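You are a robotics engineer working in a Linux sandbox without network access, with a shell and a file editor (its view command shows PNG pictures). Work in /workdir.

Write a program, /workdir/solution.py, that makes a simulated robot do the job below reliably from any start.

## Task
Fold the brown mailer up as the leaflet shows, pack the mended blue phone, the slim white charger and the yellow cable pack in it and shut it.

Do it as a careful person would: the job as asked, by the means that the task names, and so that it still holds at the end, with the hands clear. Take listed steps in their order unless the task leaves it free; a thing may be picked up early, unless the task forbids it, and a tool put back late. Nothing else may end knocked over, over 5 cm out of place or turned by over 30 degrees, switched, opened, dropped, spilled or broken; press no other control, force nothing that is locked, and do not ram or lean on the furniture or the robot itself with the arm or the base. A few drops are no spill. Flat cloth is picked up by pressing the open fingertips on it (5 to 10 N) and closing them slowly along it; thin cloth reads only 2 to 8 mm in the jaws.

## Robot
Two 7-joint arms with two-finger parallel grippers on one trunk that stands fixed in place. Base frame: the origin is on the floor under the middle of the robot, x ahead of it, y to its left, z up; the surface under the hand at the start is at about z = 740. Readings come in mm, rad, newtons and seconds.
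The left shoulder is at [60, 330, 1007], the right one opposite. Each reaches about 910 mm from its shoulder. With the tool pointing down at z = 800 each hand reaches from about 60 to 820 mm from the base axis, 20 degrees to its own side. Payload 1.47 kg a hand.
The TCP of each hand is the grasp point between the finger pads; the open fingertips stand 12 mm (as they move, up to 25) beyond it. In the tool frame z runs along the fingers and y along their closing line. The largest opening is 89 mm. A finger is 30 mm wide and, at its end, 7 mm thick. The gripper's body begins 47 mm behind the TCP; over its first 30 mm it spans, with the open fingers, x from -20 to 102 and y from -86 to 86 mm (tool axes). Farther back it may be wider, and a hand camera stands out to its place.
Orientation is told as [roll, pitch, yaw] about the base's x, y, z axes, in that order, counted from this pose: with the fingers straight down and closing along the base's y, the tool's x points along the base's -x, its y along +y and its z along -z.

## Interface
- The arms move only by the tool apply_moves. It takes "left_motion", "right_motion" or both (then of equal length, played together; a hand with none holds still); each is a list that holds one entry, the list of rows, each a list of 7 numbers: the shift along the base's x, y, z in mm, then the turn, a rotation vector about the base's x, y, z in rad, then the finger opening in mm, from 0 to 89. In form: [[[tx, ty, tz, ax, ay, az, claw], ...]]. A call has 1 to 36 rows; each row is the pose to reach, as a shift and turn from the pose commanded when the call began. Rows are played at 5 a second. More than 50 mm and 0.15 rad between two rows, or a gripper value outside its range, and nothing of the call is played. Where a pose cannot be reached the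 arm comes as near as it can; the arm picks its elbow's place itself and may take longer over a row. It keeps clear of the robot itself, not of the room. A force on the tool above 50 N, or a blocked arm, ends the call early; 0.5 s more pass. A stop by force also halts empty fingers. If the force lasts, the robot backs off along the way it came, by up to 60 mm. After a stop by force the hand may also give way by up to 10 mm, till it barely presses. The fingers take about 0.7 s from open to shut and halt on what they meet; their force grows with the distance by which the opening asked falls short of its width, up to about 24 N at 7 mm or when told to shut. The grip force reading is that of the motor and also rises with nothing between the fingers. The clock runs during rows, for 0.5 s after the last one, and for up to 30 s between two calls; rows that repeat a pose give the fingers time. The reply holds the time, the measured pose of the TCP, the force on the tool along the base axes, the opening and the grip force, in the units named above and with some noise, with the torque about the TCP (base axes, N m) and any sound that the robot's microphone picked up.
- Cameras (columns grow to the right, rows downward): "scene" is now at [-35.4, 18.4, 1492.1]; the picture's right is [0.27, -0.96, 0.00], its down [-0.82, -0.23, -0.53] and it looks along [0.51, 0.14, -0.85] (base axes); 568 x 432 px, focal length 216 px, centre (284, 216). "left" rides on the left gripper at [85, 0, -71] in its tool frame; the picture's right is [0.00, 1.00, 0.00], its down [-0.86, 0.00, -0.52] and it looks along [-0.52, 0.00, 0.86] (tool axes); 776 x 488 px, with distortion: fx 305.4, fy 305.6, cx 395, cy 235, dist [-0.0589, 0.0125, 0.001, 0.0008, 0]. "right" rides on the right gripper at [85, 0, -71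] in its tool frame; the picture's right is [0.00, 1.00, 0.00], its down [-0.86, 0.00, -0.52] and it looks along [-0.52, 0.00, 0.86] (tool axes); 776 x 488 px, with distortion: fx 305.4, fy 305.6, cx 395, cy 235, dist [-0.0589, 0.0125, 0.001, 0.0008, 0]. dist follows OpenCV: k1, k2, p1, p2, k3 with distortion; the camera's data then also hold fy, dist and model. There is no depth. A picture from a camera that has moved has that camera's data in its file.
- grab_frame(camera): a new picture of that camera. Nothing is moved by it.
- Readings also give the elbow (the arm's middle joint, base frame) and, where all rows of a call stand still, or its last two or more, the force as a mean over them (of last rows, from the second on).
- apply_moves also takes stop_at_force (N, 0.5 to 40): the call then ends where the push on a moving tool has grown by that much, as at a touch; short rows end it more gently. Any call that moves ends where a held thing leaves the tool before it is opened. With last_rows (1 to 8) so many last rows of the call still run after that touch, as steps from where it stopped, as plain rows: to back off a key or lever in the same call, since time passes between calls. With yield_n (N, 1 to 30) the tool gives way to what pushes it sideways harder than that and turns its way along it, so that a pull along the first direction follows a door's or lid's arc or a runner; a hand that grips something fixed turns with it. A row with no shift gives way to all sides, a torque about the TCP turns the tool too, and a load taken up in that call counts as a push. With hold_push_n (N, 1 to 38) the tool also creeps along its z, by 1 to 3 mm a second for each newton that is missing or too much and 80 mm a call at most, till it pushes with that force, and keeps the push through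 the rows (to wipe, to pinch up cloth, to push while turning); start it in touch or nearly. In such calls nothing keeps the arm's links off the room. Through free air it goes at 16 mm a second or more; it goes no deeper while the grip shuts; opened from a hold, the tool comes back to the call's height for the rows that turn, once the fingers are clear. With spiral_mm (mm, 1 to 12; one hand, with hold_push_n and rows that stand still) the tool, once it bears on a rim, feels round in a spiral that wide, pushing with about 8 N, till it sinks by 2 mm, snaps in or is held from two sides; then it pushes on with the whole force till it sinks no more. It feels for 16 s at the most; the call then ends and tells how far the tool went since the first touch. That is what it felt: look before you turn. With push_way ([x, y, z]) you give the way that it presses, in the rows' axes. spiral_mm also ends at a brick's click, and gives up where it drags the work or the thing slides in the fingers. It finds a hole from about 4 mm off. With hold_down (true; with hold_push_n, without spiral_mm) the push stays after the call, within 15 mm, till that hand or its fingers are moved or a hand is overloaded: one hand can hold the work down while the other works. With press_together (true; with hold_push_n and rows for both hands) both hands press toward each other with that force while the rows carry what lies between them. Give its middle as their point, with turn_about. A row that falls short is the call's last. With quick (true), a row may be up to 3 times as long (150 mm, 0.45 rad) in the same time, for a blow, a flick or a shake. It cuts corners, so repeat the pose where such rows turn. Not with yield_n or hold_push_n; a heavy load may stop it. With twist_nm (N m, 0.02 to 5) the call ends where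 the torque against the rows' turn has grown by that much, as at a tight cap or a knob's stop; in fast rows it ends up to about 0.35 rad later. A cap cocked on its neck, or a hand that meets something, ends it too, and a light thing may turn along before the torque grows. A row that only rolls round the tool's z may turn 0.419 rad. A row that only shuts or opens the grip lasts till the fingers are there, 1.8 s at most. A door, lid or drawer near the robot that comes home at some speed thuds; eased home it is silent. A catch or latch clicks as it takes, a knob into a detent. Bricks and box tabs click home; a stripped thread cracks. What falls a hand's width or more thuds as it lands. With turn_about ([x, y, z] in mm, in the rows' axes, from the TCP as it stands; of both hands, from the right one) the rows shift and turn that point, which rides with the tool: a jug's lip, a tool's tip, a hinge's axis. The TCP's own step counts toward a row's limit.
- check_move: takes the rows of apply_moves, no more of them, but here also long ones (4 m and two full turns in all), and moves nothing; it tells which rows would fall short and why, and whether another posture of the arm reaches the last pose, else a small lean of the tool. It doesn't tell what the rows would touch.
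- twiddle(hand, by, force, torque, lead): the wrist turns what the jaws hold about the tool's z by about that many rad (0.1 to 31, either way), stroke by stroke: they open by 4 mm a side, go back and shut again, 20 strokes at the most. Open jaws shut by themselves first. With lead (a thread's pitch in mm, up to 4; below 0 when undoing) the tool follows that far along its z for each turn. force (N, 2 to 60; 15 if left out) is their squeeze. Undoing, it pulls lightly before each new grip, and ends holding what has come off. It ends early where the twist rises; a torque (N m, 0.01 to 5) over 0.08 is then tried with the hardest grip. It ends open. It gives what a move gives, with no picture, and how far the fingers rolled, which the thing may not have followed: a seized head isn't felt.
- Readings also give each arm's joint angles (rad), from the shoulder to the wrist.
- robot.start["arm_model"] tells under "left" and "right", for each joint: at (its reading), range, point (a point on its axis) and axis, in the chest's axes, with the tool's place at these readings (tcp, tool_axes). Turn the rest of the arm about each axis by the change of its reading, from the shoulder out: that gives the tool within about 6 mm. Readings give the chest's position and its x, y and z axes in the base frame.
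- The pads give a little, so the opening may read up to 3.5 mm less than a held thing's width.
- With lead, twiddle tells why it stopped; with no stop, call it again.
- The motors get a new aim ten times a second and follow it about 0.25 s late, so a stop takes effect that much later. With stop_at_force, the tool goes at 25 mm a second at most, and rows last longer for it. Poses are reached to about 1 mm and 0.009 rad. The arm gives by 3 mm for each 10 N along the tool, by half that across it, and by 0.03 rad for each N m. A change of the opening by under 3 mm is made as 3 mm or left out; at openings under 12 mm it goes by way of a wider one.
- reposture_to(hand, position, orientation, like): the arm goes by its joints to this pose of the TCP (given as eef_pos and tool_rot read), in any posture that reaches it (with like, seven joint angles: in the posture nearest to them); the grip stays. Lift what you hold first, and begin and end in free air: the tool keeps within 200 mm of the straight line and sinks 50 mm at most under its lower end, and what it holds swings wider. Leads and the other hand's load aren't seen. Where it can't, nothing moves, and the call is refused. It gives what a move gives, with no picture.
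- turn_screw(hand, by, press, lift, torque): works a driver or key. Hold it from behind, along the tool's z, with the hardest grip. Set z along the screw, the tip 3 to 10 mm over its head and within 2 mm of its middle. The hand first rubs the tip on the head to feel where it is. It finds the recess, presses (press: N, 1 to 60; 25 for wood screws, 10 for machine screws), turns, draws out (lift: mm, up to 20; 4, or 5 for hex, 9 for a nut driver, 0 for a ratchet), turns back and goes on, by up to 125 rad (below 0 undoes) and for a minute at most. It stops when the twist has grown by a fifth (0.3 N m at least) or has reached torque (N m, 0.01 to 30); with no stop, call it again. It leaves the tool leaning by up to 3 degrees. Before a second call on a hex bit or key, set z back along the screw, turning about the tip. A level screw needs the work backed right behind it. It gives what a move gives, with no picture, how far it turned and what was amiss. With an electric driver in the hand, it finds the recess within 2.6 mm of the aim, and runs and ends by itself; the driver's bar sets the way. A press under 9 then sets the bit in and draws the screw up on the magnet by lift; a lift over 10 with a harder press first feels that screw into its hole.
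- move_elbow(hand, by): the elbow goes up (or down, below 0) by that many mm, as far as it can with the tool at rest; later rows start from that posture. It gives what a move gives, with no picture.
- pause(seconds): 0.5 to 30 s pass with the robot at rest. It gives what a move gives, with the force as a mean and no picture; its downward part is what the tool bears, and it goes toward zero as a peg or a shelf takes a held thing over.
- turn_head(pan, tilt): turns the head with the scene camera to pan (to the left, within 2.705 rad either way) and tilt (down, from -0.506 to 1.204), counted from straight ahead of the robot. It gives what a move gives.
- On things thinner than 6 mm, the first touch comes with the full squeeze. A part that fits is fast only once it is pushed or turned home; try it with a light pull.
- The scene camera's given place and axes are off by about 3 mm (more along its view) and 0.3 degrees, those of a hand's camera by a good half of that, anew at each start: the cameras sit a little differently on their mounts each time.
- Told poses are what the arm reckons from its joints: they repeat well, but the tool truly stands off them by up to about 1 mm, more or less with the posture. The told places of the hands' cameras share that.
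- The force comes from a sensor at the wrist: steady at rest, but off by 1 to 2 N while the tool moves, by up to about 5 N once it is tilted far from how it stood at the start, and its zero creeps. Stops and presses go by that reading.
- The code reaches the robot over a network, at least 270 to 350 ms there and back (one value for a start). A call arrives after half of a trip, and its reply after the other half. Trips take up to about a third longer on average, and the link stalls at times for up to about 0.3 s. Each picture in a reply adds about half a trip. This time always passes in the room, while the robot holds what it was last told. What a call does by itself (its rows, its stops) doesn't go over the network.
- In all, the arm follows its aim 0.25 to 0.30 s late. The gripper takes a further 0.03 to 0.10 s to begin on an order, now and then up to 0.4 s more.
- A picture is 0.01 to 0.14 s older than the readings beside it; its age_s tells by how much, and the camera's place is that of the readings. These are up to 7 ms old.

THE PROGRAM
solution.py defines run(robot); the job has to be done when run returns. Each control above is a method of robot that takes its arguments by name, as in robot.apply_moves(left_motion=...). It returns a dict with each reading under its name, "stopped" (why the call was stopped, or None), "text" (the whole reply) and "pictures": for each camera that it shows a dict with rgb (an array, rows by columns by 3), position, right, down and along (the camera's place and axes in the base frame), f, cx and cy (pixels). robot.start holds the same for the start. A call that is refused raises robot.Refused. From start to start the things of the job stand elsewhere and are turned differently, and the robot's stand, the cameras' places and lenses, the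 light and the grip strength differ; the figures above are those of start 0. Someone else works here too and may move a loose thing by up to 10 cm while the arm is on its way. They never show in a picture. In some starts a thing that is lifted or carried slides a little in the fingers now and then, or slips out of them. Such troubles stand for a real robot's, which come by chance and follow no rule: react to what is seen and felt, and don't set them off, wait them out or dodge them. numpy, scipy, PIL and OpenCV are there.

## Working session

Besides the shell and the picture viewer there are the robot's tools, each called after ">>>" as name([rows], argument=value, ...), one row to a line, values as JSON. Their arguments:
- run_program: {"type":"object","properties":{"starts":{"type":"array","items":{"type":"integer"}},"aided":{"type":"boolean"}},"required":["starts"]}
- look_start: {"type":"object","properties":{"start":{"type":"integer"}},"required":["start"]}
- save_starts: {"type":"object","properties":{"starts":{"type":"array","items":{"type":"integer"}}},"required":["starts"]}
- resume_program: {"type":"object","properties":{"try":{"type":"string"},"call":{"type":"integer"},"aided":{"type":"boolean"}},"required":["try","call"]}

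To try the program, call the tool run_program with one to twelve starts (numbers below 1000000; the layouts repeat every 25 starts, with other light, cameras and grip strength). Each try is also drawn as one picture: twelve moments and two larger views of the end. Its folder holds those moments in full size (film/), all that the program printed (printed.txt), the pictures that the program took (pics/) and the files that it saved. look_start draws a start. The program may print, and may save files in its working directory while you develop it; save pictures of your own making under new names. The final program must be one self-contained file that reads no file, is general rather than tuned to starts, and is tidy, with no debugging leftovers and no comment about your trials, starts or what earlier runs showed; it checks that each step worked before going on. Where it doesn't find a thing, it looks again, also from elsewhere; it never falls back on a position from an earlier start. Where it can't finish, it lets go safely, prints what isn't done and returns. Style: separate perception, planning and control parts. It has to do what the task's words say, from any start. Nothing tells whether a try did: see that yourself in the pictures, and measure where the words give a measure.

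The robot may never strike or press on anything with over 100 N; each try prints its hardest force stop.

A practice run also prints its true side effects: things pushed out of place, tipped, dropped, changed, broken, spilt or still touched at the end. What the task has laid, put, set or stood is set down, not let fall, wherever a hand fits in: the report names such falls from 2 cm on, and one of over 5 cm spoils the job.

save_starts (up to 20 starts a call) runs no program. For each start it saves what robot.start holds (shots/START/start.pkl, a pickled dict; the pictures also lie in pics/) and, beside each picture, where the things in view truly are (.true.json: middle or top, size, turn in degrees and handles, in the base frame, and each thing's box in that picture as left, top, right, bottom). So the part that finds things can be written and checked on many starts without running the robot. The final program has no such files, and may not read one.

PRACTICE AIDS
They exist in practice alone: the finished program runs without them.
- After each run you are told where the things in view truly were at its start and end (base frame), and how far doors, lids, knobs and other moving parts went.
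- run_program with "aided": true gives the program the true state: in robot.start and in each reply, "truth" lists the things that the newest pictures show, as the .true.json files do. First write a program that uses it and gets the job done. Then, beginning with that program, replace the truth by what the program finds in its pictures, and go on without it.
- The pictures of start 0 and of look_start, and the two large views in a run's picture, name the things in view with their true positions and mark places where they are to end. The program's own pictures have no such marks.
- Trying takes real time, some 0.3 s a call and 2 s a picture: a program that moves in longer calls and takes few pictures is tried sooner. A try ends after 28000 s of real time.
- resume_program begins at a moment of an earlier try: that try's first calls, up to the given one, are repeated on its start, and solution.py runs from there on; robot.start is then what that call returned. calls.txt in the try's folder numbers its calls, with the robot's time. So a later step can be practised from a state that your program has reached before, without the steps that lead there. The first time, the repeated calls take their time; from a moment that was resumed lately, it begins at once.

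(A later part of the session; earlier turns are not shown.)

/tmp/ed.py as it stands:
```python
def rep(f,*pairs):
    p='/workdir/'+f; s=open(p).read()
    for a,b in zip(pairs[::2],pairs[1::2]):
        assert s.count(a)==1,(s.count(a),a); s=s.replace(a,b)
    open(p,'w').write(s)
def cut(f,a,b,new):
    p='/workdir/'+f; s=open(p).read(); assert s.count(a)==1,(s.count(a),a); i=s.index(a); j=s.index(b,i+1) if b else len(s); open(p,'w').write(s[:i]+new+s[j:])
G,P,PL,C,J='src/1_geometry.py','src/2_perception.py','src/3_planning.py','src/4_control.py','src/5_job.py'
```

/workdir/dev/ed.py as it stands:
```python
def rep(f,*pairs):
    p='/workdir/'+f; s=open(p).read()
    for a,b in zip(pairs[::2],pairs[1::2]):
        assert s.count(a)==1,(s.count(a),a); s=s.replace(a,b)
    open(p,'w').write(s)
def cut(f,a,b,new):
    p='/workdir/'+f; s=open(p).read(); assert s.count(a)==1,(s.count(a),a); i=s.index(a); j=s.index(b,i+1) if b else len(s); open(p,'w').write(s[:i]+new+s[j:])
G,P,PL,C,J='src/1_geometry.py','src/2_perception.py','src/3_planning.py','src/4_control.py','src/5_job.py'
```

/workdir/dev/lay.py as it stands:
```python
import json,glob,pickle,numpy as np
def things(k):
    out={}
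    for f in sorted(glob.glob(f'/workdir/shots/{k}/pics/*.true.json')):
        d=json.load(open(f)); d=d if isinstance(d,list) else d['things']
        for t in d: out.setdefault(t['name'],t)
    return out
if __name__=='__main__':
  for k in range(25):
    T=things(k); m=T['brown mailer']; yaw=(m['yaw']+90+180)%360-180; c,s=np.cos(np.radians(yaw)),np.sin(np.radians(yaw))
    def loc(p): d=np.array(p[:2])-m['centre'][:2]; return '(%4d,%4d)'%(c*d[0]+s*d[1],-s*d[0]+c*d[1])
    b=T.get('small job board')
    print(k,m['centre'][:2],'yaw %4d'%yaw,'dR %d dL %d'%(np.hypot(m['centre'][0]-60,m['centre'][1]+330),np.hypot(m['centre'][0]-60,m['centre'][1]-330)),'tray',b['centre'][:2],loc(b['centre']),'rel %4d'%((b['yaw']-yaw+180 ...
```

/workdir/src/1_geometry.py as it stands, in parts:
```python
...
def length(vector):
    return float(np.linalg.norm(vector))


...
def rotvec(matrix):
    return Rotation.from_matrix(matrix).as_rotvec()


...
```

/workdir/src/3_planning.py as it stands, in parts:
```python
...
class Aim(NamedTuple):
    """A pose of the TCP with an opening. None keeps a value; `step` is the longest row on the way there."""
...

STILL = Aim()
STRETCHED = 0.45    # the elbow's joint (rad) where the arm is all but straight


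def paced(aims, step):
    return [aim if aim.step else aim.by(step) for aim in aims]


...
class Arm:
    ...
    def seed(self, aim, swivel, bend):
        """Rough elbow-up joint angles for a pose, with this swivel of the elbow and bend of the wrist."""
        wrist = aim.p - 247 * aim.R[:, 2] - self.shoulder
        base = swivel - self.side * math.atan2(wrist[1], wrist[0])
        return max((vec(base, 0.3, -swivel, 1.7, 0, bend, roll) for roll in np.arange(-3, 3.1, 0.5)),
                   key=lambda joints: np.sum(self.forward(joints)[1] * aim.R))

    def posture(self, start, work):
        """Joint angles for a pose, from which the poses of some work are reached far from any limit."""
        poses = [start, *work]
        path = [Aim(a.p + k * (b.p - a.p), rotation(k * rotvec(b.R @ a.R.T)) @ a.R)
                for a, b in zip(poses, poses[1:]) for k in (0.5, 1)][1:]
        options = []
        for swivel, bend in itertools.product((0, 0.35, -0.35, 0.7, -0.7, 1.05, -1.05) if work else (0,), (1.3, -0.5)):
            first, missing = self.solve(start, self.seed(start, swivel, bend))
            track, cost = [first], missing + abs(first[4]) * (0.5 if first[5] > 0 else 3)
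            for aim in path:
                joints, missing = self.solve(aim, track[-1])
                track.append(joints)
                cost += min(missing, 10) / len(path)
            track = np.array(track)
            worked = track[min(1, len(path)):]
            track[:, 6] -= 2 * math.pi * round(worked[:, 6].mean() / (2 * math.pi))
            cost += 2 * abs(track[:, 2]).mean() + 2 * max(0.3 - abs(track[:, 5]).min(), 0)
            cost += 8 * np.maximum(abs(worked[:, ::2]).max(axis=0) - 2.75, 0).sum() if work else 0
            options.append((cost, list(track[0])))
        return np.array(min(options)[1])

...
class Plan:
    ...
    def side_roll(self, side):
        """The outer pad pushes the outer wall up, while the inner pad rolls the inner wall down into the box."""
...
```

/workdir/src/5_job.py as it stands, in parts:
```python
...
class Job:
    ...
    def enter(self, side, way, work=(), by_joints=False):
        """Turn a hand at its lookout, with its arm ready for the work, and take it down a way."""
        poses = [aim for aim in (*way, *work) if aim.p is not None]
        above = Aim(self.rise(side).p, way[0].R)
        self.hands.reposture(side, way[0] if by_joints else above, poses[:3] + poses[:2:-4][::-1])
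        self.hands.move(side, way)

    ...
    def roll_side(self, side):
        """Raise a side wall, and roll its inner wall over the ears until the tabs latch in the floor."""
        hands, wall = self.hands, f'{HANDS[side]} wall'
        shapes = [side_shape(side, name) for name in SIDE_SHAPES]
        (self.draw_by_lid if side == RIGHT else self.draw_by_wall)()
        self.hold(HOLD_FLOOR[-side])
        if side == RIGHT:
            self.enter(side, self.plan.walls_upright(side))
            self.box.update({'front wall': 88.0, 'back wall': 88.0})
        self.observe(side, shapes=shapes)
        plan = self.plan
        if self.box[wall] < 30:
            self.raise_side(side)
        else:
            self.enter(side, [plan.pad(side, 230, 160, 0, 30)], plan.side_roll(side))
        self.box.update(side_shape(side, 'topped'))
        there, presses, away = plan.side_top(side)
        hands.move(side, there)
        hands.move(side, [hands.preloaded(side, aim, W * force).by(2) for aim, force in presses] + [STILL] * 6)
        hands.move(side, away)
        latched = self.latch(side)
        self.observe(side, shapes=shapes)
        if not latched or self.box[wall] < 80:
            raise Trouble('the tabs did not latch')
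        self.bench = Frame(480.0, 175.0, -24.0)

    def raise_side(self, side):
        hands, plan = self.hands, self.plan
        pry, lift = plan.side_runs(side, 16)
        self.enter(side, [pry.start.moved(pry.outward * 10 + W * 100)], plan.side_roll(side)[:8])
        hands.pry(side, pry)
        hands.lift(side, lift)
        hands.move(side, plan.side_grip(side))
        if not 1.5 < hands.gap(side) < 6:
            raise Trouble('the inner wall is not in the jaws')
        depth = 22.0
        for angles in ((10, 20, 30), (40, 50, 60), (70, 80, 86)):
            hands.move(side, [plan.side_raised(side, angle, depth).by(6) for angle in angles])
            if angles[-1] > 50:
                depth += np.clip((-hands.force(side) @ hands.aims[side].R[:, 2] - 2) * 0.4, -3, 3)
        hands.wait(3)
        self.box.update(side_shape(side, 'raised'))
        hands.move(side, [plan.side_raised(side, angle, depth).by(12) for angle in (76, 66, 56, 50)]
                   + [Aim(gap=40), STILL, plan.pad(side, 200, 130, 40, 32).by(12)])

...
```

```bash
cd /workdir; cat > /tmp/e.py <<'E'
from ed import *
rep(PL,"""        poses = [start, *work]
""","""        poses = [start]
        for aim in work:
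            if len(poses) == 1 or aim.p is not None and apart(aim, poses[-1]) > 50:
                poses.append(aim)
""","def paced(aims","""def apart(a, b):
    \"\"\"How far two poses are apart, as felt at the wrist (mm).\"\"\"
    return length(a.p - b.p) + WRIST * length(rotvec(a.R @ b.R.T))


def paced(aims""","STILL = Aim()\n","STILL = Aim()\nWRIST = 247.0       # from the TCP to the wrist's centre\n","aim.p - 247 *","aim.p - WRIST *")
rep(J,"        poses = [aim for aim in (*way, *work) if aim.p is not None]\n","","poses[:3] + poses[:2:-4][::-1]","[*way, *work]","plan.side_roll(side)[:8]","plan.side_roll(side)")
E
PYTHONPATH=dev python3 /tmp/e.py; python3 dev/mock.py 0 4; ./mk
```

```text
0 right ('enter', 'roll_side') e 0 [0.5 0.9 0.  1.2 1.  0.9 3. ] [628.2 163.1 885.6]
The mailer is packed and shut.
0 t 889 calls 303 pics 68
4 right ('enter', 'roll_side') e 0 [0.4 0.8 0.  1.2 1.  1.  3. ] [660.2 106.3 905.6]
The mailer is packed and shut.
4 t 895 calls 304 pics 68
```

>>> run_program(starts=[0,7], aided=true)

```text
start 0: the program ran to its end; ended at 1132 s after 454 calls; force stops 0; side effects: none; picture: runs/063_start0/film.png
truly, at the start (base frame, mm): brown mailer middle [423.0, 274.0, 741.0], turned -108.0 degrees; mended blue phone middle [585.0, -119.0, 754.0], turned 172.0 degrees; brown mailer inside top [427.0, 273.0, 743.0], turned -108.0 degrees; slim white charger middle [491.0, -106.0, 754.0], turned 172.0 degrees; yellow cable pack middle [406.0, -95.0, 754.0], turned 82.0 degrees; small job board middle [486.0, -106.0, 759.0], turned 82.0 degrees; brown mailer back wall middle [513.0, 246.0, 741.0], turned to -0.0 degrees (shut 90.0, open 0.0); brown mailer lid middle [601.0, 218.0, 741.0], turned to -0.0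 degrees (shut 90.0, open 0.0); brown mailer right back ear middle [474.0, 125.0, 741.0], turned to 0.0 degrees (shut 90.0, open 0.0); brown mailer left back ear middle [550.0, 368.0, 741.0], turned to 0.0 degrees (shut 90.0, open 0.0); brown mailer right outer wall middle [383.0, 144.0, 741.0], turned to 0.0 degrees (shut 90.0, open 0.0); brown mailer left outer wall middle [464.0, 404.0, 741.0], turned to 0.0 degrees (shut 90.0, open 0.0); brown mailer front wall middle [334.0, 302.0, 741.0], turned to 0.0 degrees (shut 90.0, open 0.0); brown mailer right inner wall middle [361.0, 77.0, 741.0], turned to 0.0 degrees (shut 90.0, open 0.0); brown mailer right lid wing middle [567.0, 107.0, 741.0], turned to 0.0 degrees (shut 90.0, open 0.0); brown mailer left lid wing middle [637.0, 329.0, 741.0], turned to 0.0 degrees (shut 90.0, open 0.0)
truly, at the end (base frame, mm): brown mailer left wall top middle [523.0, 269.0, 807.0], turned to 81.8 degrees (shut 90.0, open 0.0); brown mailer right wall top middle [445.0, 84.0, 807.0], turned to 82.5 degrees (shut 90.0, open 0.0); brown mailer left lid wing middle [520.0, 259.0, 780.0], turned to 94.8 degrees (shut 90.0, open 0.0); brown mailer right lid wing middle [449.0, 93.0, 780.0], turned to 93.2 degrees (shut 90.0, open 0.0); brown mailer left outer wall middle [524.0, 272.0, 774.0], turned to 89.6 degrees (shut 90.0, open 0.0); brown mailer right outer wall middle [444.0, 81.0, 774.0], turned to 89.6 degrees (shut 90.0, open 0.0); brown mailer left inner wall middle [522.0, 265.0, 775.0], turned to 97.5 degrees (shut 90.0, open 0.0); brown mailer right inner wall middle [446.0, 88.0, 775.0], turned to 96.9 degrees (shut 90.0, open 0.0); brown mailer lid middle [485.0, 176.0, 804.0], turned to 91.5 degrees (shut 90.0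, open 0.0); brown mailer front wall middle [427.0, 200.0, 774.0], turned to 89.5 degrees (shut 90.0, open 0.0); brown mailer tuck flap middle [430.0, 199.0, 773.0], turned to 88.1 degrees (shut 90.0, open 0.0); small job board middle [486.0, -106.0, 759.0], turned 82.0 degrees; brown mailer back wall middle [540.0, 153.0, 774.0], turned to 90.7 degrees (shut 90.0, open 0.0); mailer leaflet middle [868.0, 231.0, 873.0], turned -111.0 degrees
truly, parts that move: brown mailer back wall turns from 90 (shut) to 0 (open) degrees: -0 at the start, -0 to 148.1 on the way, 90.7 at the end; brown mailer lid turns from 90 (shut) to 0 (open) degrees: -0 at the start, -3.4 to 91.5 on the way, 91.5 at the end; brown mailer right back ear turns from 90 (shut) to 0 (open) degrees: 0 at the start, -27.9 to 152.2 on the way, 89.6 at the end; brown mailer left back ear turns from 90 (shut) to 0 (open) degrees: 0 at the start, -27.9 to 154 on the way, 89.6 at the end; brown mailer right outer wall turns from 90 (shut) to 0 (open) degrees: 0 at the start, -0.2 to 90.4 on the way, 89.6 at the end; brown mailer left outer wall turns from 90 (shut) to 0 (open) degrees: 0 at the start, 0 to 90.4 on the way, 89.6 at the end; brown mailer front wall turns from 90 (shut) to 0 (open) degrees: 0 at the start, 0 to 147.7 on the way, 89.5 at the end; brown mailer right inner wall turns from 90 (shut) to 0 (open) degrees: 0 at the start, -2.3 to 110.2 on the way, 96.9 at the end
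Could not shut the lid: the lid stands at 82 degrees
Could not shut the lid: the lid stands at 82 degrees
Could not shut the lid: the lid stands at 82 degrees
Could not shut the lid: the lid stands at 82 degrees
Not done: shut the lid

start 7: the program ran to its end; ended at 1001 s after 398 calls; force stops 0; side effects: none; picture: runs/063_start7/film.png
truly, at the start (base frame, mm): brown mailer middle [461.0, 63.0, 741.0], turned -107.0 degrees; mended blue phone middle [395.0, -260.0, 754.0], turned 0.0 degrees; brown mailer inside top [465.0, 62.0, 743.0], turned -107.0 degrees; slim white charger middle [490.0, -260.0, 754.0], turned 0.0 degrees; yellow cable pack middle [575.0, -260.0, 754.0], turned -90.0 degrees; small job board middle [495.0, -260.0, 759.0], turned -90.0 degrees; brown mailer front wall middle [371.0, 90.0, 741.0], turned to 0.0 degrees (shut 90.0, open 0.0); brown mailer left outer wall middle [501.0, 193.0, 741.0], turned to 0.0 degrees (shut 90.0, open 0.0); brown mailer left front ear middle [409.0, 212.0, 741.0], turned to -0.0 degrees (shut 90.0, open 0.0); brown mailer left wall top middle [511.0, 227.0, 741.0], turned to 0.0 degrees (shut 90.0, open 0.0); brown mailer back wall middle [551.0, 35.0, 741.0], turned to -0.0 degrees (shut 90.0, open 0.0); brown mailer left back ear middle [587.0, 158.0, 741.0], turned to 0.0 degrees (shut 90.0, open 0.0); brown mailer right inner wall middle [400.0, -135.0, 741.0], turned to 0.0 degrees (shut 90.0, open 0.0); brown mailer left inner wall middle [521.0, 261.0, 741.0], turned to 0.0 degrees (shut 90.0, open 0.0); brown mailer right front ear middle [335.0, -32.0, 741.0], turned to -0.0 degrees (shut 90.0, open 0.0); brown mailer right outer wall middle [421.0, -67.0,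 741.0], turned to 0.0 degrees (shut 90.0, open 0.0)
truly, at the end (base frame, mm): brown mailer right wall top middle [444.0, 86.0, 807.0], turned to 83.3 degrees (shut 90.0, open 0.0); brown mailer left wall top middle [523.0, 270.0, 807.0], turned to 80.9 degrees (shut 90.0, open 0.0); brown mailer right lid wing middle [448.0, 94.0, 780.0], turned to 92.6 degrees (shut 90.0, open 0.0); brown mailer left lid wing middle [520.0, 261.0, 780.0], turned to 93.4 degrees (shut 90.0, open 0.0); brown mailer right outer wall middle [442.0, 83.0, 774.0], turned to 89.6 degrees (shut 90.0, open 0.0); brown mailer left outer wall middle [524.0, 273.0, 774.0], turned to 89.6 degrees (shut 90.0, open 0.0); brown mailer right inner wall middle [445.0, 89.0, 775.0], turned to 96.0 degrees (shut 90.0, open 0.0); brown mailer left inner wall middle [521.0, 266.0, 776.0], turned to 98.4 degrees (shut 90.0, open 0.0); brown mailer lid middle [484.0, 178.0, 804.0], turned to 91.5 degrees (shut 90.0, open 0.0); brown mailer front wall middle [426.0, 202.0, 774.0], turned to 89.4 degrees (shut 90.0, open 0.0); brown mailer tuck flap middle [429.0, 201.0, 773.0], turned to 88.1 degrees (shut 90.0, open 0.0); brown mailer back wall middle [539.0, 154.0, 774.0], turned to 90.7 degrees (shut 90.0, open 0.0); small job board middle [495.0, -260.0, 759.0], turned -90.0 degrees; white usb lead middle [587.0, 703.0, 742.0]
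truly, parts that move: brown mailer front wall turns from 90 (shut) to 0 (open) degrees: 0 at the start, 0 to 147.2 on the way, 89.4 at the end; brown mailer left outer wall turns from 90 (shut) to 0 (open) degrees: 0 at the start, 0 to 90.4 on the way, 89.6 at the end; brown mailer left front ear turns from 90 (shut) to 0 (open) degrees: -0 at the start, -26 to 152.1 on the way, 89.6 at the end; brown mailer left wall top turns from 90 (shut) to 0 (open) degrees: 0 at the start, -0.1 to 98.9 on the way, 80.9 at the end; brown mailer back wall turns from 90 (shut) to 0 (open) degrees: -0 at the start, -0 to 148 on the way, 90.7 at the end; brown mailer left back ear turns from 90 (shut) to 0 (open) degrees: 0 at the start, -27.8 to 153.2 on the way, 89.5 at the end; brown mailer right inner wall turns from 90 (shut) to 0 (open) degrees: 0 at the start, -2.4 to 109.7 on the way, 96 at the end; brown mailer left inner wall turns from 90 (shut) to 0 (open) degrees: 0 at the start, 0 to 110.2 on the way, 98.4 at the end
Could not pack the cable pack: the right hand did not get there: out of reach
While backing off: the right hand did not get there: out of reach
The mailer is packed and shut.
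```

```bash
cd /workdir; for r in 063_start0 063_start7; do grep -E "^(==|OBS|ITEM|CAL|TROUBLE|REFUSED|END)" runs/$r/log.txt | cut -c1-150 | awk '/^==/{printf "\n%s ", $0; next} /^OBS/{gsub(/OBS  ?/,""); gsub(/share /,""); gsub(/err /,""); gsub(/  +/," "); gsub(/\[ /,"["); printf "| %s ", $0; next} {printf "\n   %s", $0}' | cut -c1-420; done
```

```text
== find the mailer (call 0) 
   ITEM BAD 12 charger [ 3.4 -6.8] 1 true [491.0, -106.0, 754.0] 0
   ITEM  12 cable pack [ 0.4 -3.8] 1 true [406.0, -95.0, 754.0] 0
   ITEM BAD 12 phone [-16.6  10.2] -24 true [585.0, -119.0, 754.0] 0
   CAL [[1.03, 0.32, -1.08, -0.12, 0.07, -0.01], [-0.65, -0.97, 0.18, 0.07, -0.04, -0.08]] err [ 0.1 -0.7  0.2] [3, 5, 8, 10, 12]
== raise the back wall (call 12) | 13 [0.2 0.2 0.2] 0.95 bw=0(-0) | 16 [0.1 0. 0.1] 0.96 lid=0(-0) | 20 [0.2 0.1 0.1] 0.95 bw=0(-0) | 41 [-0.1 -0. 0. ] 0.76 bw=46(46) 
== crease the back wall (call 41) | 45 [-0.2 -0.6 -0.2] 0.83 bw=46(46) | 48 [0. -0.2 0.2] 0.83 lid=0(1) | 52 [-0. -0.2 0.2] 0.83 bw=46(46) | 60 [0.2 -0.4 -0. ] 0.86 bw=88(88) 
== draw the mailer between the hands (call 60) | 64 [0.6 -0.2 -0.1] 0.84 lid=0(2) | 68 [1.5 -1.7 -0.1] 0.86 lid=1(2) | 75 [-0.6 0.2 -0. ] 0.80 lid=-5(1) 
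== raise the front wall (call 75) | 77 [-0.6 0.2 -0.1] 0.77 fw=-1(0) | 81 [-0.1 -0. -0.2] 0.69 lid=-5(1) | 85 [-0.3 0.2 -0.2] 0.67 fw=-1(0) | 103 [0.1 -0.4 0.2] 0.67 fw=46(49) 
== crease the front wall (call 103) | 107 [-0. 0.1 -0.2] 0.72 fw=47(49) | 110 [-0.4 0.1 0. ] 0.77 lid=-7(1) | 114 [-0.6 0.1 0. ] 0.78 fw=47(49) | 121 [0.2 0.1 0.2] 0.67 fw=85(88) 
== fold the left ears in (call 121) | 122 [0.7 0.3 0.3] 0.69 lid=-6(1) | 133 [-0.1 0.1 0. ] 0.84 lid=-0(1) 
== fold the right ears in (call 133) | 138 [-1. -0.3 -0.3] 0.80 lid=-2(1) | 141 [-0.5 -0.2 0. ] 0.78 lid=-1(1) | 145 [-0.5 -0.2 0. ] 0.72 lid=-1(1) | 156 [1. -1.2 -0.1] 0.72 lid=-0(1) 
== roll the right side in (call 156) | 157 [1.1 -1.1 -0.1] 0.73 lid=-1(1) | 163 [0. -1.1 0.1] 0.82 row=0(0) lid=1(2) | 197 [0.3 0.2 0.4] 0.76 row=90(90) lid=-0(1) 
== roll the left side in (call 197) | 201 [-2. 0.1 0. ] 0.94 lid=-0(1) | 204 [-1.6 -0.4 -0.4] 0.92 lid=-0(1) | 213 [-0.5 -0.3 0.1] 0.86 lid=0(1) | 214 [-0.6 -0.3 0.1] 0.84 lid=0(1) | 217 [-1.9 -0. -0.4] 0.73 lid=-0(1) | 221 [-0.9 -0.1 -0.2] 0.79 lid=-0(1) | 222 [-0.7 -0.1 -0.2] 0.79 low=0(1) lid=0(1) | 257 [-0.8 -0.4 -0.4] 0.79 low=90(90) lid=2(1) 
== pack the charger (call 257) 
   ITEM  265 charger [ 0. -4.] 1 true [491.0, -106.0, 754.0] 0
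   ITEM  267 charger [ 0. -6.] 1 true [491.0, -106.0, 754.0] 0| 273 [-1. -0.8 0.3] 0.92 lid=2(1) | 275 [-0.6 -0.8 -0.1] 0.91 lid=2(1) 
   ITEM  281 charger [ 2.8 -0.6] -0 true [465.0, 152.0, 751.0] 0
== pack the cable pack (call 282) 
   ITEM  286 cable pack [ 0.4 -3.8] 1 true [406.0, -95.0, 754.0] 0
   ITEM  288 cable pack [ 0.4 -5.8] -0 true [406.0, -95.0, 754.0] 0| 294 [-0.9 -1.4 0.2] 0.91 lid=2(1) | 296 [-0.7 -1. -0.2] 0.95 lid=2(1) 
   ITEM  302 cable pack [ 2.1 -1.7] 1 true [495.0, 210.0, 751.0] 0
== pack the phone (call 303) 
   ITEM BAD 307 phone None None true [585.0, -119.0, 754.0] 0
   ITEM BAD 309 phone None None true [585.0, -119.0, 754.0] 0| 315 [-0.5 -1.5 0.3] 0.93 lid=1(0) | 317 [-0.6 -1.4 -0. ] 0.94 lid=1(0) 
   ITEM BAD 323 phone None None true [472.0, 178.0, 768.0] 1
== fold the right wing (call 324) | 327 [0.3 -0.4 0.2] 0.80 rlw=-6(1) | 331 [0.3 -0. -0.1] 0.83 lid=0(-2) | 335 [0.6 -0.3 0.3] 0.84 rlw=-2(1) | 343 [1. -0.1 0.1] 0.82 rlw=103(93) 
== fold the left wing (call 343) | 348 [-0.4 -0.4 -1. ] 0.81 llw=-0(1) | 351 [-1. -1. -0.5] 0.88 lid=-1(-1) | 355 [-1.4 -0.7 -0.7] 0.87 llw=0(1) | BAD 363 [-1.8 0.8 -0.7] 0.90 llw=30(95) 
== fold the tuck flap (call 363) | 364 [-1.2 0.6 -0.2] 0.71 tf=-4(1) | BAD 373 [-2.4 -1. -0.1] 0.96 tf=30(49) 
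== shut the lid (call 373) | 374 [-2.2 0.5 -1.1] 0.78 lid=1(1) | 388 [-1.7 -0.2 0. ] 0.78 lid=82(92) 
   TROUBLE shut the lid the lid stands at 82 degrees
== shut the lid (call 388) | 389 [-1.2 0.1 -0. ] 0.83 lid=86(92) | 392 [-0.7 -0.1 -0. ] 0.87 lid=91(92) | BAD 396 [-0.2 -0. 0.1] 0.83 lid=107(92) | 410 [-0.4 -0.7 0.3] 0.79 lid=82(92) 
   TROUBLE shut the lid the lid stands at 82 degrees
== shut the lid (call 410) | 411 [0.8 -1.2 0.6] 0.82 lid=103(92) | BAD 414 [0.4 -1.4 0.6] 0.82 lid=104(92) | 418 [-0.7 -0.1 0.3] 0.86 lid=84(92) | 432 [-0.9 -0.4 0.2] 0.81 lid=82(92) 
   TROUBLE shut the lid the lid stands at 82 degrees
== shut the lid (call 432) | 433 [-0.9 -0.4 0.3] 0.80 lid=82(92) | 436 [-0.6 -0.1 0.3] 0.79 lid=82(92) | 440 [-0.7 -0.8 0.4] 0.84 lid=82(92) | 454 [-0.6 -0.2 0.3] 0.80 lid=82(92) 
   TROUBLE shut the lid the lid stands at 82 degrees
   END 1131.7 bw=91 lid=92 rbe=90 lbe=90 row=90 low=90 fw=90 riw=97 rlw=93 llw=95 rwt=82 rfe=90 lwt=82 liw=98 lfe=90 tf=88

== find the mailer (call 0) 
   ITEM  12 charger [ 0.2 -6.7] 0 true [490.0, -260.0, 754.0] 0
   ITEM  12 cable pack [ 1.2 -2.7] 0 true [575.0, -260.0, 754.0] 0
   ITEM BAD 12 phone None None true [395.0, -260.0, 754.0] 0
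   CAL [[0.25, 0.8, -1.8, -0.13, 0.0, -0.04], [1.93, 0.64, -3.86, -0.11, 0.32, -0.03]] err [ 0.8  1.2 -0.1] [3, 5, 8, 10, 12]
== raise the back wall (call 12) | 13 [0. 2.1 -0.1] 0.96 bw=0(-0) | 16 [0. 2.1 -0.1] 0.95 lid=0(-0) | 20 [-0. 2.2 -0.1] 0.96 bw=0(-0) | 41 [0.3 2.5 0.2] 0.86 bw=47(46) 
== crease the back wall (call 41) | 45 [0.7 2.5 -0.4] 0.95 bw=46(46) | 48 [0.7 2.6 -0.2] 0.94 lid=0(1) | 52 [0.8 2.4 -0.2] 0.93 bw=46(46) | 60 [0.5 1.8 -0.1] 0.83 bw=88(87) 
== draw the mailer between the hands (call 60) | 64 [0.4 1.7 -0.4] 0.85 lid=0(2) | 68 [0.9 -0.2 -0.4] 0.83 lid=-1(2) | 75 [-0.4 2.7 -0.2] 0.84 lid=-3(1) 
== raise the front wall (call 75) | 76 [-0.5 2.6 -0.2] 0.84 fw=-1(0) | 80 [-0.4 2.5 -0.1] 0.74 lid=-3(1) | 84 [-0. 2.2 -0. ] 0.65 fw=-1(0) | 102 [0.8 3.1 0.2] 0.68 fw=46(49) 
== crease the front wall (call 102) | 106 [0.7 2.7 0.1] 0.80 fw=46(49) | 109 [-0.2 2.1 0.2] 0.80 lid=-6(1) | 113 [-0.5 2. 0.2] 0.77 fw=47(49) | 120 [0. 1.8 0. ] 0.74 fw=85(88) 
== fold the left ears in (call 120) | 121 [0.1 1.9 0.1] 0.78 lid=-5(1) | 132 [0.1 1.7 -0. ] 0.81 lid=-2(1) 
== fold the right ears in (call 132) | 137 [-0.5 0.8 -0.3] 0.80 lid=-4(1) | 140 [-0.1 0.1 0.1] 0.76 lid=-4(1) | 144 [-0.2 0.2 0.1] 0.72 lid=-4(1) | 155 [-0.4 -0.3 -0. ] 0.82 lid=-2(1) 
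== roll the right side in (call 155) | 156 [-0.4 -0.4 -0.1] 0.82 lid=-2(1) | 162 [-0.7 -0.2 -0. ] 0.81 lid=0(1) row=0(0) | 198 [-0.5 0.3 -0. ] 0.72 lid=-1(1) row=90(90) 
== roll the left side in (call 198) | 202 [-2.5 2.4 -0.9] 0.97 lid=-1(1) | 205 [-2. 2.3 -0.5] 0.96 lid=-1(1) | 214 [-1.8 1.4 -0.3] 0.81 lid=-1(1) | 215 [-1.7 1.4 -0.2] 0.80 lid=-1(1) | 218 [-1.3 1.5 -0.1] 0.73 lid=-1(1) | 222 [-1.3 1.6 -0.1] 0.74 lid=-1(1) | 223 [-1.3 1.6 -0.1] 0.75 low=0(0) lid=-1(1) | 259 [-1.5 1.4 -0.4] 0.71 low=90(90) lid=1(1) 
== pack the charger (call 259) 
   ITEM  267 charger [ 0.2 -4.7] 0 true [490.0, -260.0, 754.0] 0
   ITEM  269 charger [ 0.2 -6.7] 0 true [490.0, -260.0, 754.0] 0| 275 [-1.5 2.8 0.5] 0.91 lid=1(1) | 277 [-1. 2.7 0.1] 0.93 lid=1(1) 
   ITEM  283 charger [ 2.  -0.5] 1 true [465.0, 155.0, 751.0] 0
== pack the cable pack (call 284) 
   ITEM  288 cable pack [ 1.2 -2.7] 0 true [575.0, -260.0, 754.0] 0
   ITEM  290 cable pack [ 1.2 -4.7] 0 true [575.0, -260.0, 754.0] 0| 296 [-1.4 2.5 0.6] 0.89 lid=1(1) | 298 [-1.2 2.5 0. ] 0.97 lid=1(1) 
   TROUBLE pack the cable pack the right hand did not get there: out of reach
== pack the cable pack (call 302) | 303 [-1.4 2.3 -0.3] 0.83 lid=2(1) | 305 [-1.2 3.2 0.1] 0.92 lid=1(1) 
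   ITEM  311 cable pack [ 2.9 -1.3] 0 true [498.0, 215.0, 751.0] 0
== pack the phone (call 312) 
   ITEM BAD 316 phone None None true [395.0, -260.0, 754.0] 0
   ITEM BAD 318 phone None None true [395.0, -260.0, 754.0] 0| 324 [-1. 2.9 0.1] 0.91 lid=1(1) | 326 [-1. 2.3 -0. ] 0.94 lid=1(1) 
   ITEM BAD 332 phone None None true [473.0, 184.0, 768.0] 1
== fold the right wing (call 333) | 336 [0.1 0.7 -0.5] 0.75 rlw=-6(1) | 340 [-0.3 0.4 -0.3] 0.82 lid=-0(-2) | 344 [0.5 0.5 0.3] 0.84 rlw=-0(1) | 352 [-0.6 -1.1 0.2] 0.80 rlw=103(93) 
== fold the left wing (call 352) | 357 [-1.6 2.1 -0.1] 0.85 llw=0(1) | 360 [-2. 1.2 -0.4] 0.84 lid=-1(-1) | 364 [-2.1 1.5 -0.5] 0.85 llw=0(1) | BAD 372 [-1.9 2. -0.4] 0.93 llw=30(94) 
== fold the tuck flap (call 372) | 373 [-2.1 2.4 -0.3] 0.71 tf=-4(0) | BAD 382 [-3. 2.1 -0.4] 1.15 tf=31(49) 
== shut the lid (call 382) | 383 [-2.7 2.5 -0.4] 0.92 lid=-0(0) | BAD 398 [-0.9 2.4 -0.1] 0.89 lid=104(92) 
   END 999.8 fw=89 low=90 lfe=90 lwt=81 bw=91 lbe=90 riw=96 liw=98 rfe=90 row=90 rwt=83 rbe=90 rlw=93 lid=92 llw=93 tf=88
```

```bash
cd /workdir; wc -l src/*.py dev/*.py; cat src/1_geometry.py
```

```text
   152 src/1_geometry.py
   255 src/2_perception.py
   458 src/3_planning.py
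   168 src/4_control.py
   480 src/5_job.py
    23 dev/base.py
    99 dev/dbg.py
    19 dev/e1.py
     8 dev/ed.py
    37 dev/kin.py
    13 dev/lay.py
   145 dev/lib.py
    52 dev/mock.py
    15 dev/mont.py
    15 dev/rect.py
   425 dev/st.py
    15 dev/tops.py
     4 dev/x.py
  2383 total
"""Fold the brown mailer, pack the phone, the charger and the cable pack in it, and shut it.

Parts: geometry, the mailer's model, perception, planning, control, the job.
Lengths are in mm, forces in N and angles in degrees (joint angles in rad).
The mailer's own axes are u (from the front wall to the lid), v (to its left) and w (up);
a `side` is +1 for its left and -1 for its right.
"""
import itertools
import math
from typing import NamedTuple

import cv2
import numpy as np
from scipy.spatial.transform import Rotation


class Trouble(Exception):
    """A step did not go as planned."""


# ======================================================================== geometry

TABLE = 740.0
U, V, W = np.eye(3)
DOWN = np.diag([-1.0, 1.0, -1.0])
HANDS = {1: 'left', -1: 'right'}
LEFT, RIGHT = HANDS


def vec(*values):
    return np.array(values, float)


def sind(angle):
    return math.sin(math.radians(angle))


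def cosd(angle):
    return math.cos(math.radians(angle))


def wrap(angle, period=360.0):
    return (angle + period / 2) % period - period / 2


def length(vector):
    return float(np.linalg.norm(vector))


def unit(vector):
    return np.asarray(vector, float) / length(vector)


def rotation(vector):
    """Matrix of a rotation vector (rad)."""
    return cv2.Rodrigues(np.array(vector, float))[0]


def turn(axis, angle):
    return rotation(axis * math.radians(angle))


def rotvec(matrix):
    return Rotation.from_matrix(matrix).as_rotvec()


class Frame:
    """The place of a thing that lies on the table."""

    def __init__(self, x, y, yaw):
        self.x, self.y, self.yaw = x, y, yaw
        self.origin, self.R = vec(x, y, TABLE), turn(W, yaw)

    def to_base(self, point):
        return self.origin + np.asarray(point, float) @ self.R.T

    def to_local(self, point):
        return (np.asarray(point, float) - self.origin) @ self.R

    def offset(self, other):
        """Largest shift of a point within 100 mm of the origin, from this place to the other."""
        return length(other.origin - self.origin) + 100 * abs(math.radians(other.yaw - self.yaw))


# ======================================================================== the mailer's model

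CARD = 3.0            # thickness
FLOOR_U = 61.5        # creases of the front and the back wall
FLOOR_V = 103.2       # creases of the side walls
WALL = 65.0           # height of the walls, from crease to crease
RIM_WIDTH = 6.9       # from a side's outer wall to its inner wall
LID = 119.6           # from the lid's crease to that of the tuck flap
LID_V = 92.0          # creases of the wings


class Panel(NamedTuple):
    parent: str
    crease: np.ndarray      # a point of its crease, in the flat blank
    axis: np.ndarray        # it folds up by a positive turn about this axis
    corners: np.ndarray


def blank_panels():
    """The panels of the flat blank by name, each after the one that it hangs on."""
    panels = {}

    def add(name, parent, crease, outward, corners):
        panels[name] = Panel(parent, vec(*crease, CARD / 2), np.cross(outward, W),
                             np.array([(u, v, CARD / 2) for u, v in corners], float))

    def both_v(half):
        return half + [(u, -v) for u, v in reversed(half)]

    top = FLOOR_U + WALL
    add('floor', '', (0, 0), U, both_v([(-FLOOR_U, FLOOR_V), (FLOOR_U, FLOOR_V)]))
    add('front wall', 'floor', (-FLOOR_U, 0), -U,
        both_v([(-FLOOR_U, 100), (-top, 100), (-top, 11), (-top + 8, 7.5), (-top + 11, 1)]))
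    add('back wall', 'floor', (FLOOR_U, 0), U, both_v([(FLOOR_U, 100), (top, 100)]))
    add('lid', 'back wall', (top, 0), U, both_v([(top, LID_V), (top + LID, LID_V)]))
    add('flap', 'lid', (top + LID, 0), U,
        both_v([(top + LID, 86.5), (284, 86.5), (294, 83.8), (301.3, 76.5), (304, 66.5)]))
    for side, name in HANDS.items():
        for end, wall in ((-1, 'front'), (1, 'back')):
            ear = ((65, 100), (65, 156.5), (108, 156.5), (122.5, 133), (124.5, 100))
            add(f'{name} {wall} ear', f'{wall} wall', (0, side * 100), side * V,
                [(end * u, side * v) for u, v in ear])
        parent, v = 'floor', FLOOR_V
        for part, width, near, far in (('wall', WALL, 62.5, 62.5), ('rim', RIM_WIDTH, 58, 58),
                                       ('inner wall', 62.4, 58, 56)):
            add(f'{name} {part}', parent, (0, side * v), side * V,
                [(-near, side * v), (-far, side * (v + width)), (far, side * (v + width)), (near, side * v)])
            parent, v = f'{name} {part}', v + width
        wing = ((132, LID_V), (135, 108), (143, 123), (158, 137), (178, 147), (220, 147), (239, LID_V))
        add(f'{name} wing', 'lid', (0, side * LID_V), side * V, [(u, side * v) for u, v in wing])
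    return panels


PANELS = blank_panels()


def folded_panels(state):
    """Corners and inner normal of each panel in the base frame. `state` gives x, y, yaw and fold angles."""
    frame = Frame(state['x'], state['y'], state['yaw'])
    placed, result = {'': (frame.R, frame.origin)}, []
    for name, panel in PANELS.items():
        R, origin = placed[panel.parent]
        if state.get(name):
            fold = turn(panel.axis, state[name])
            R, origin = R @ fold, origin + R @ (panel.crease - fold @ panel.crease)
        placed[name] = R, origin
        result.append((panel.corners @ R.T + origin, R[:, 2]))
    return result
```

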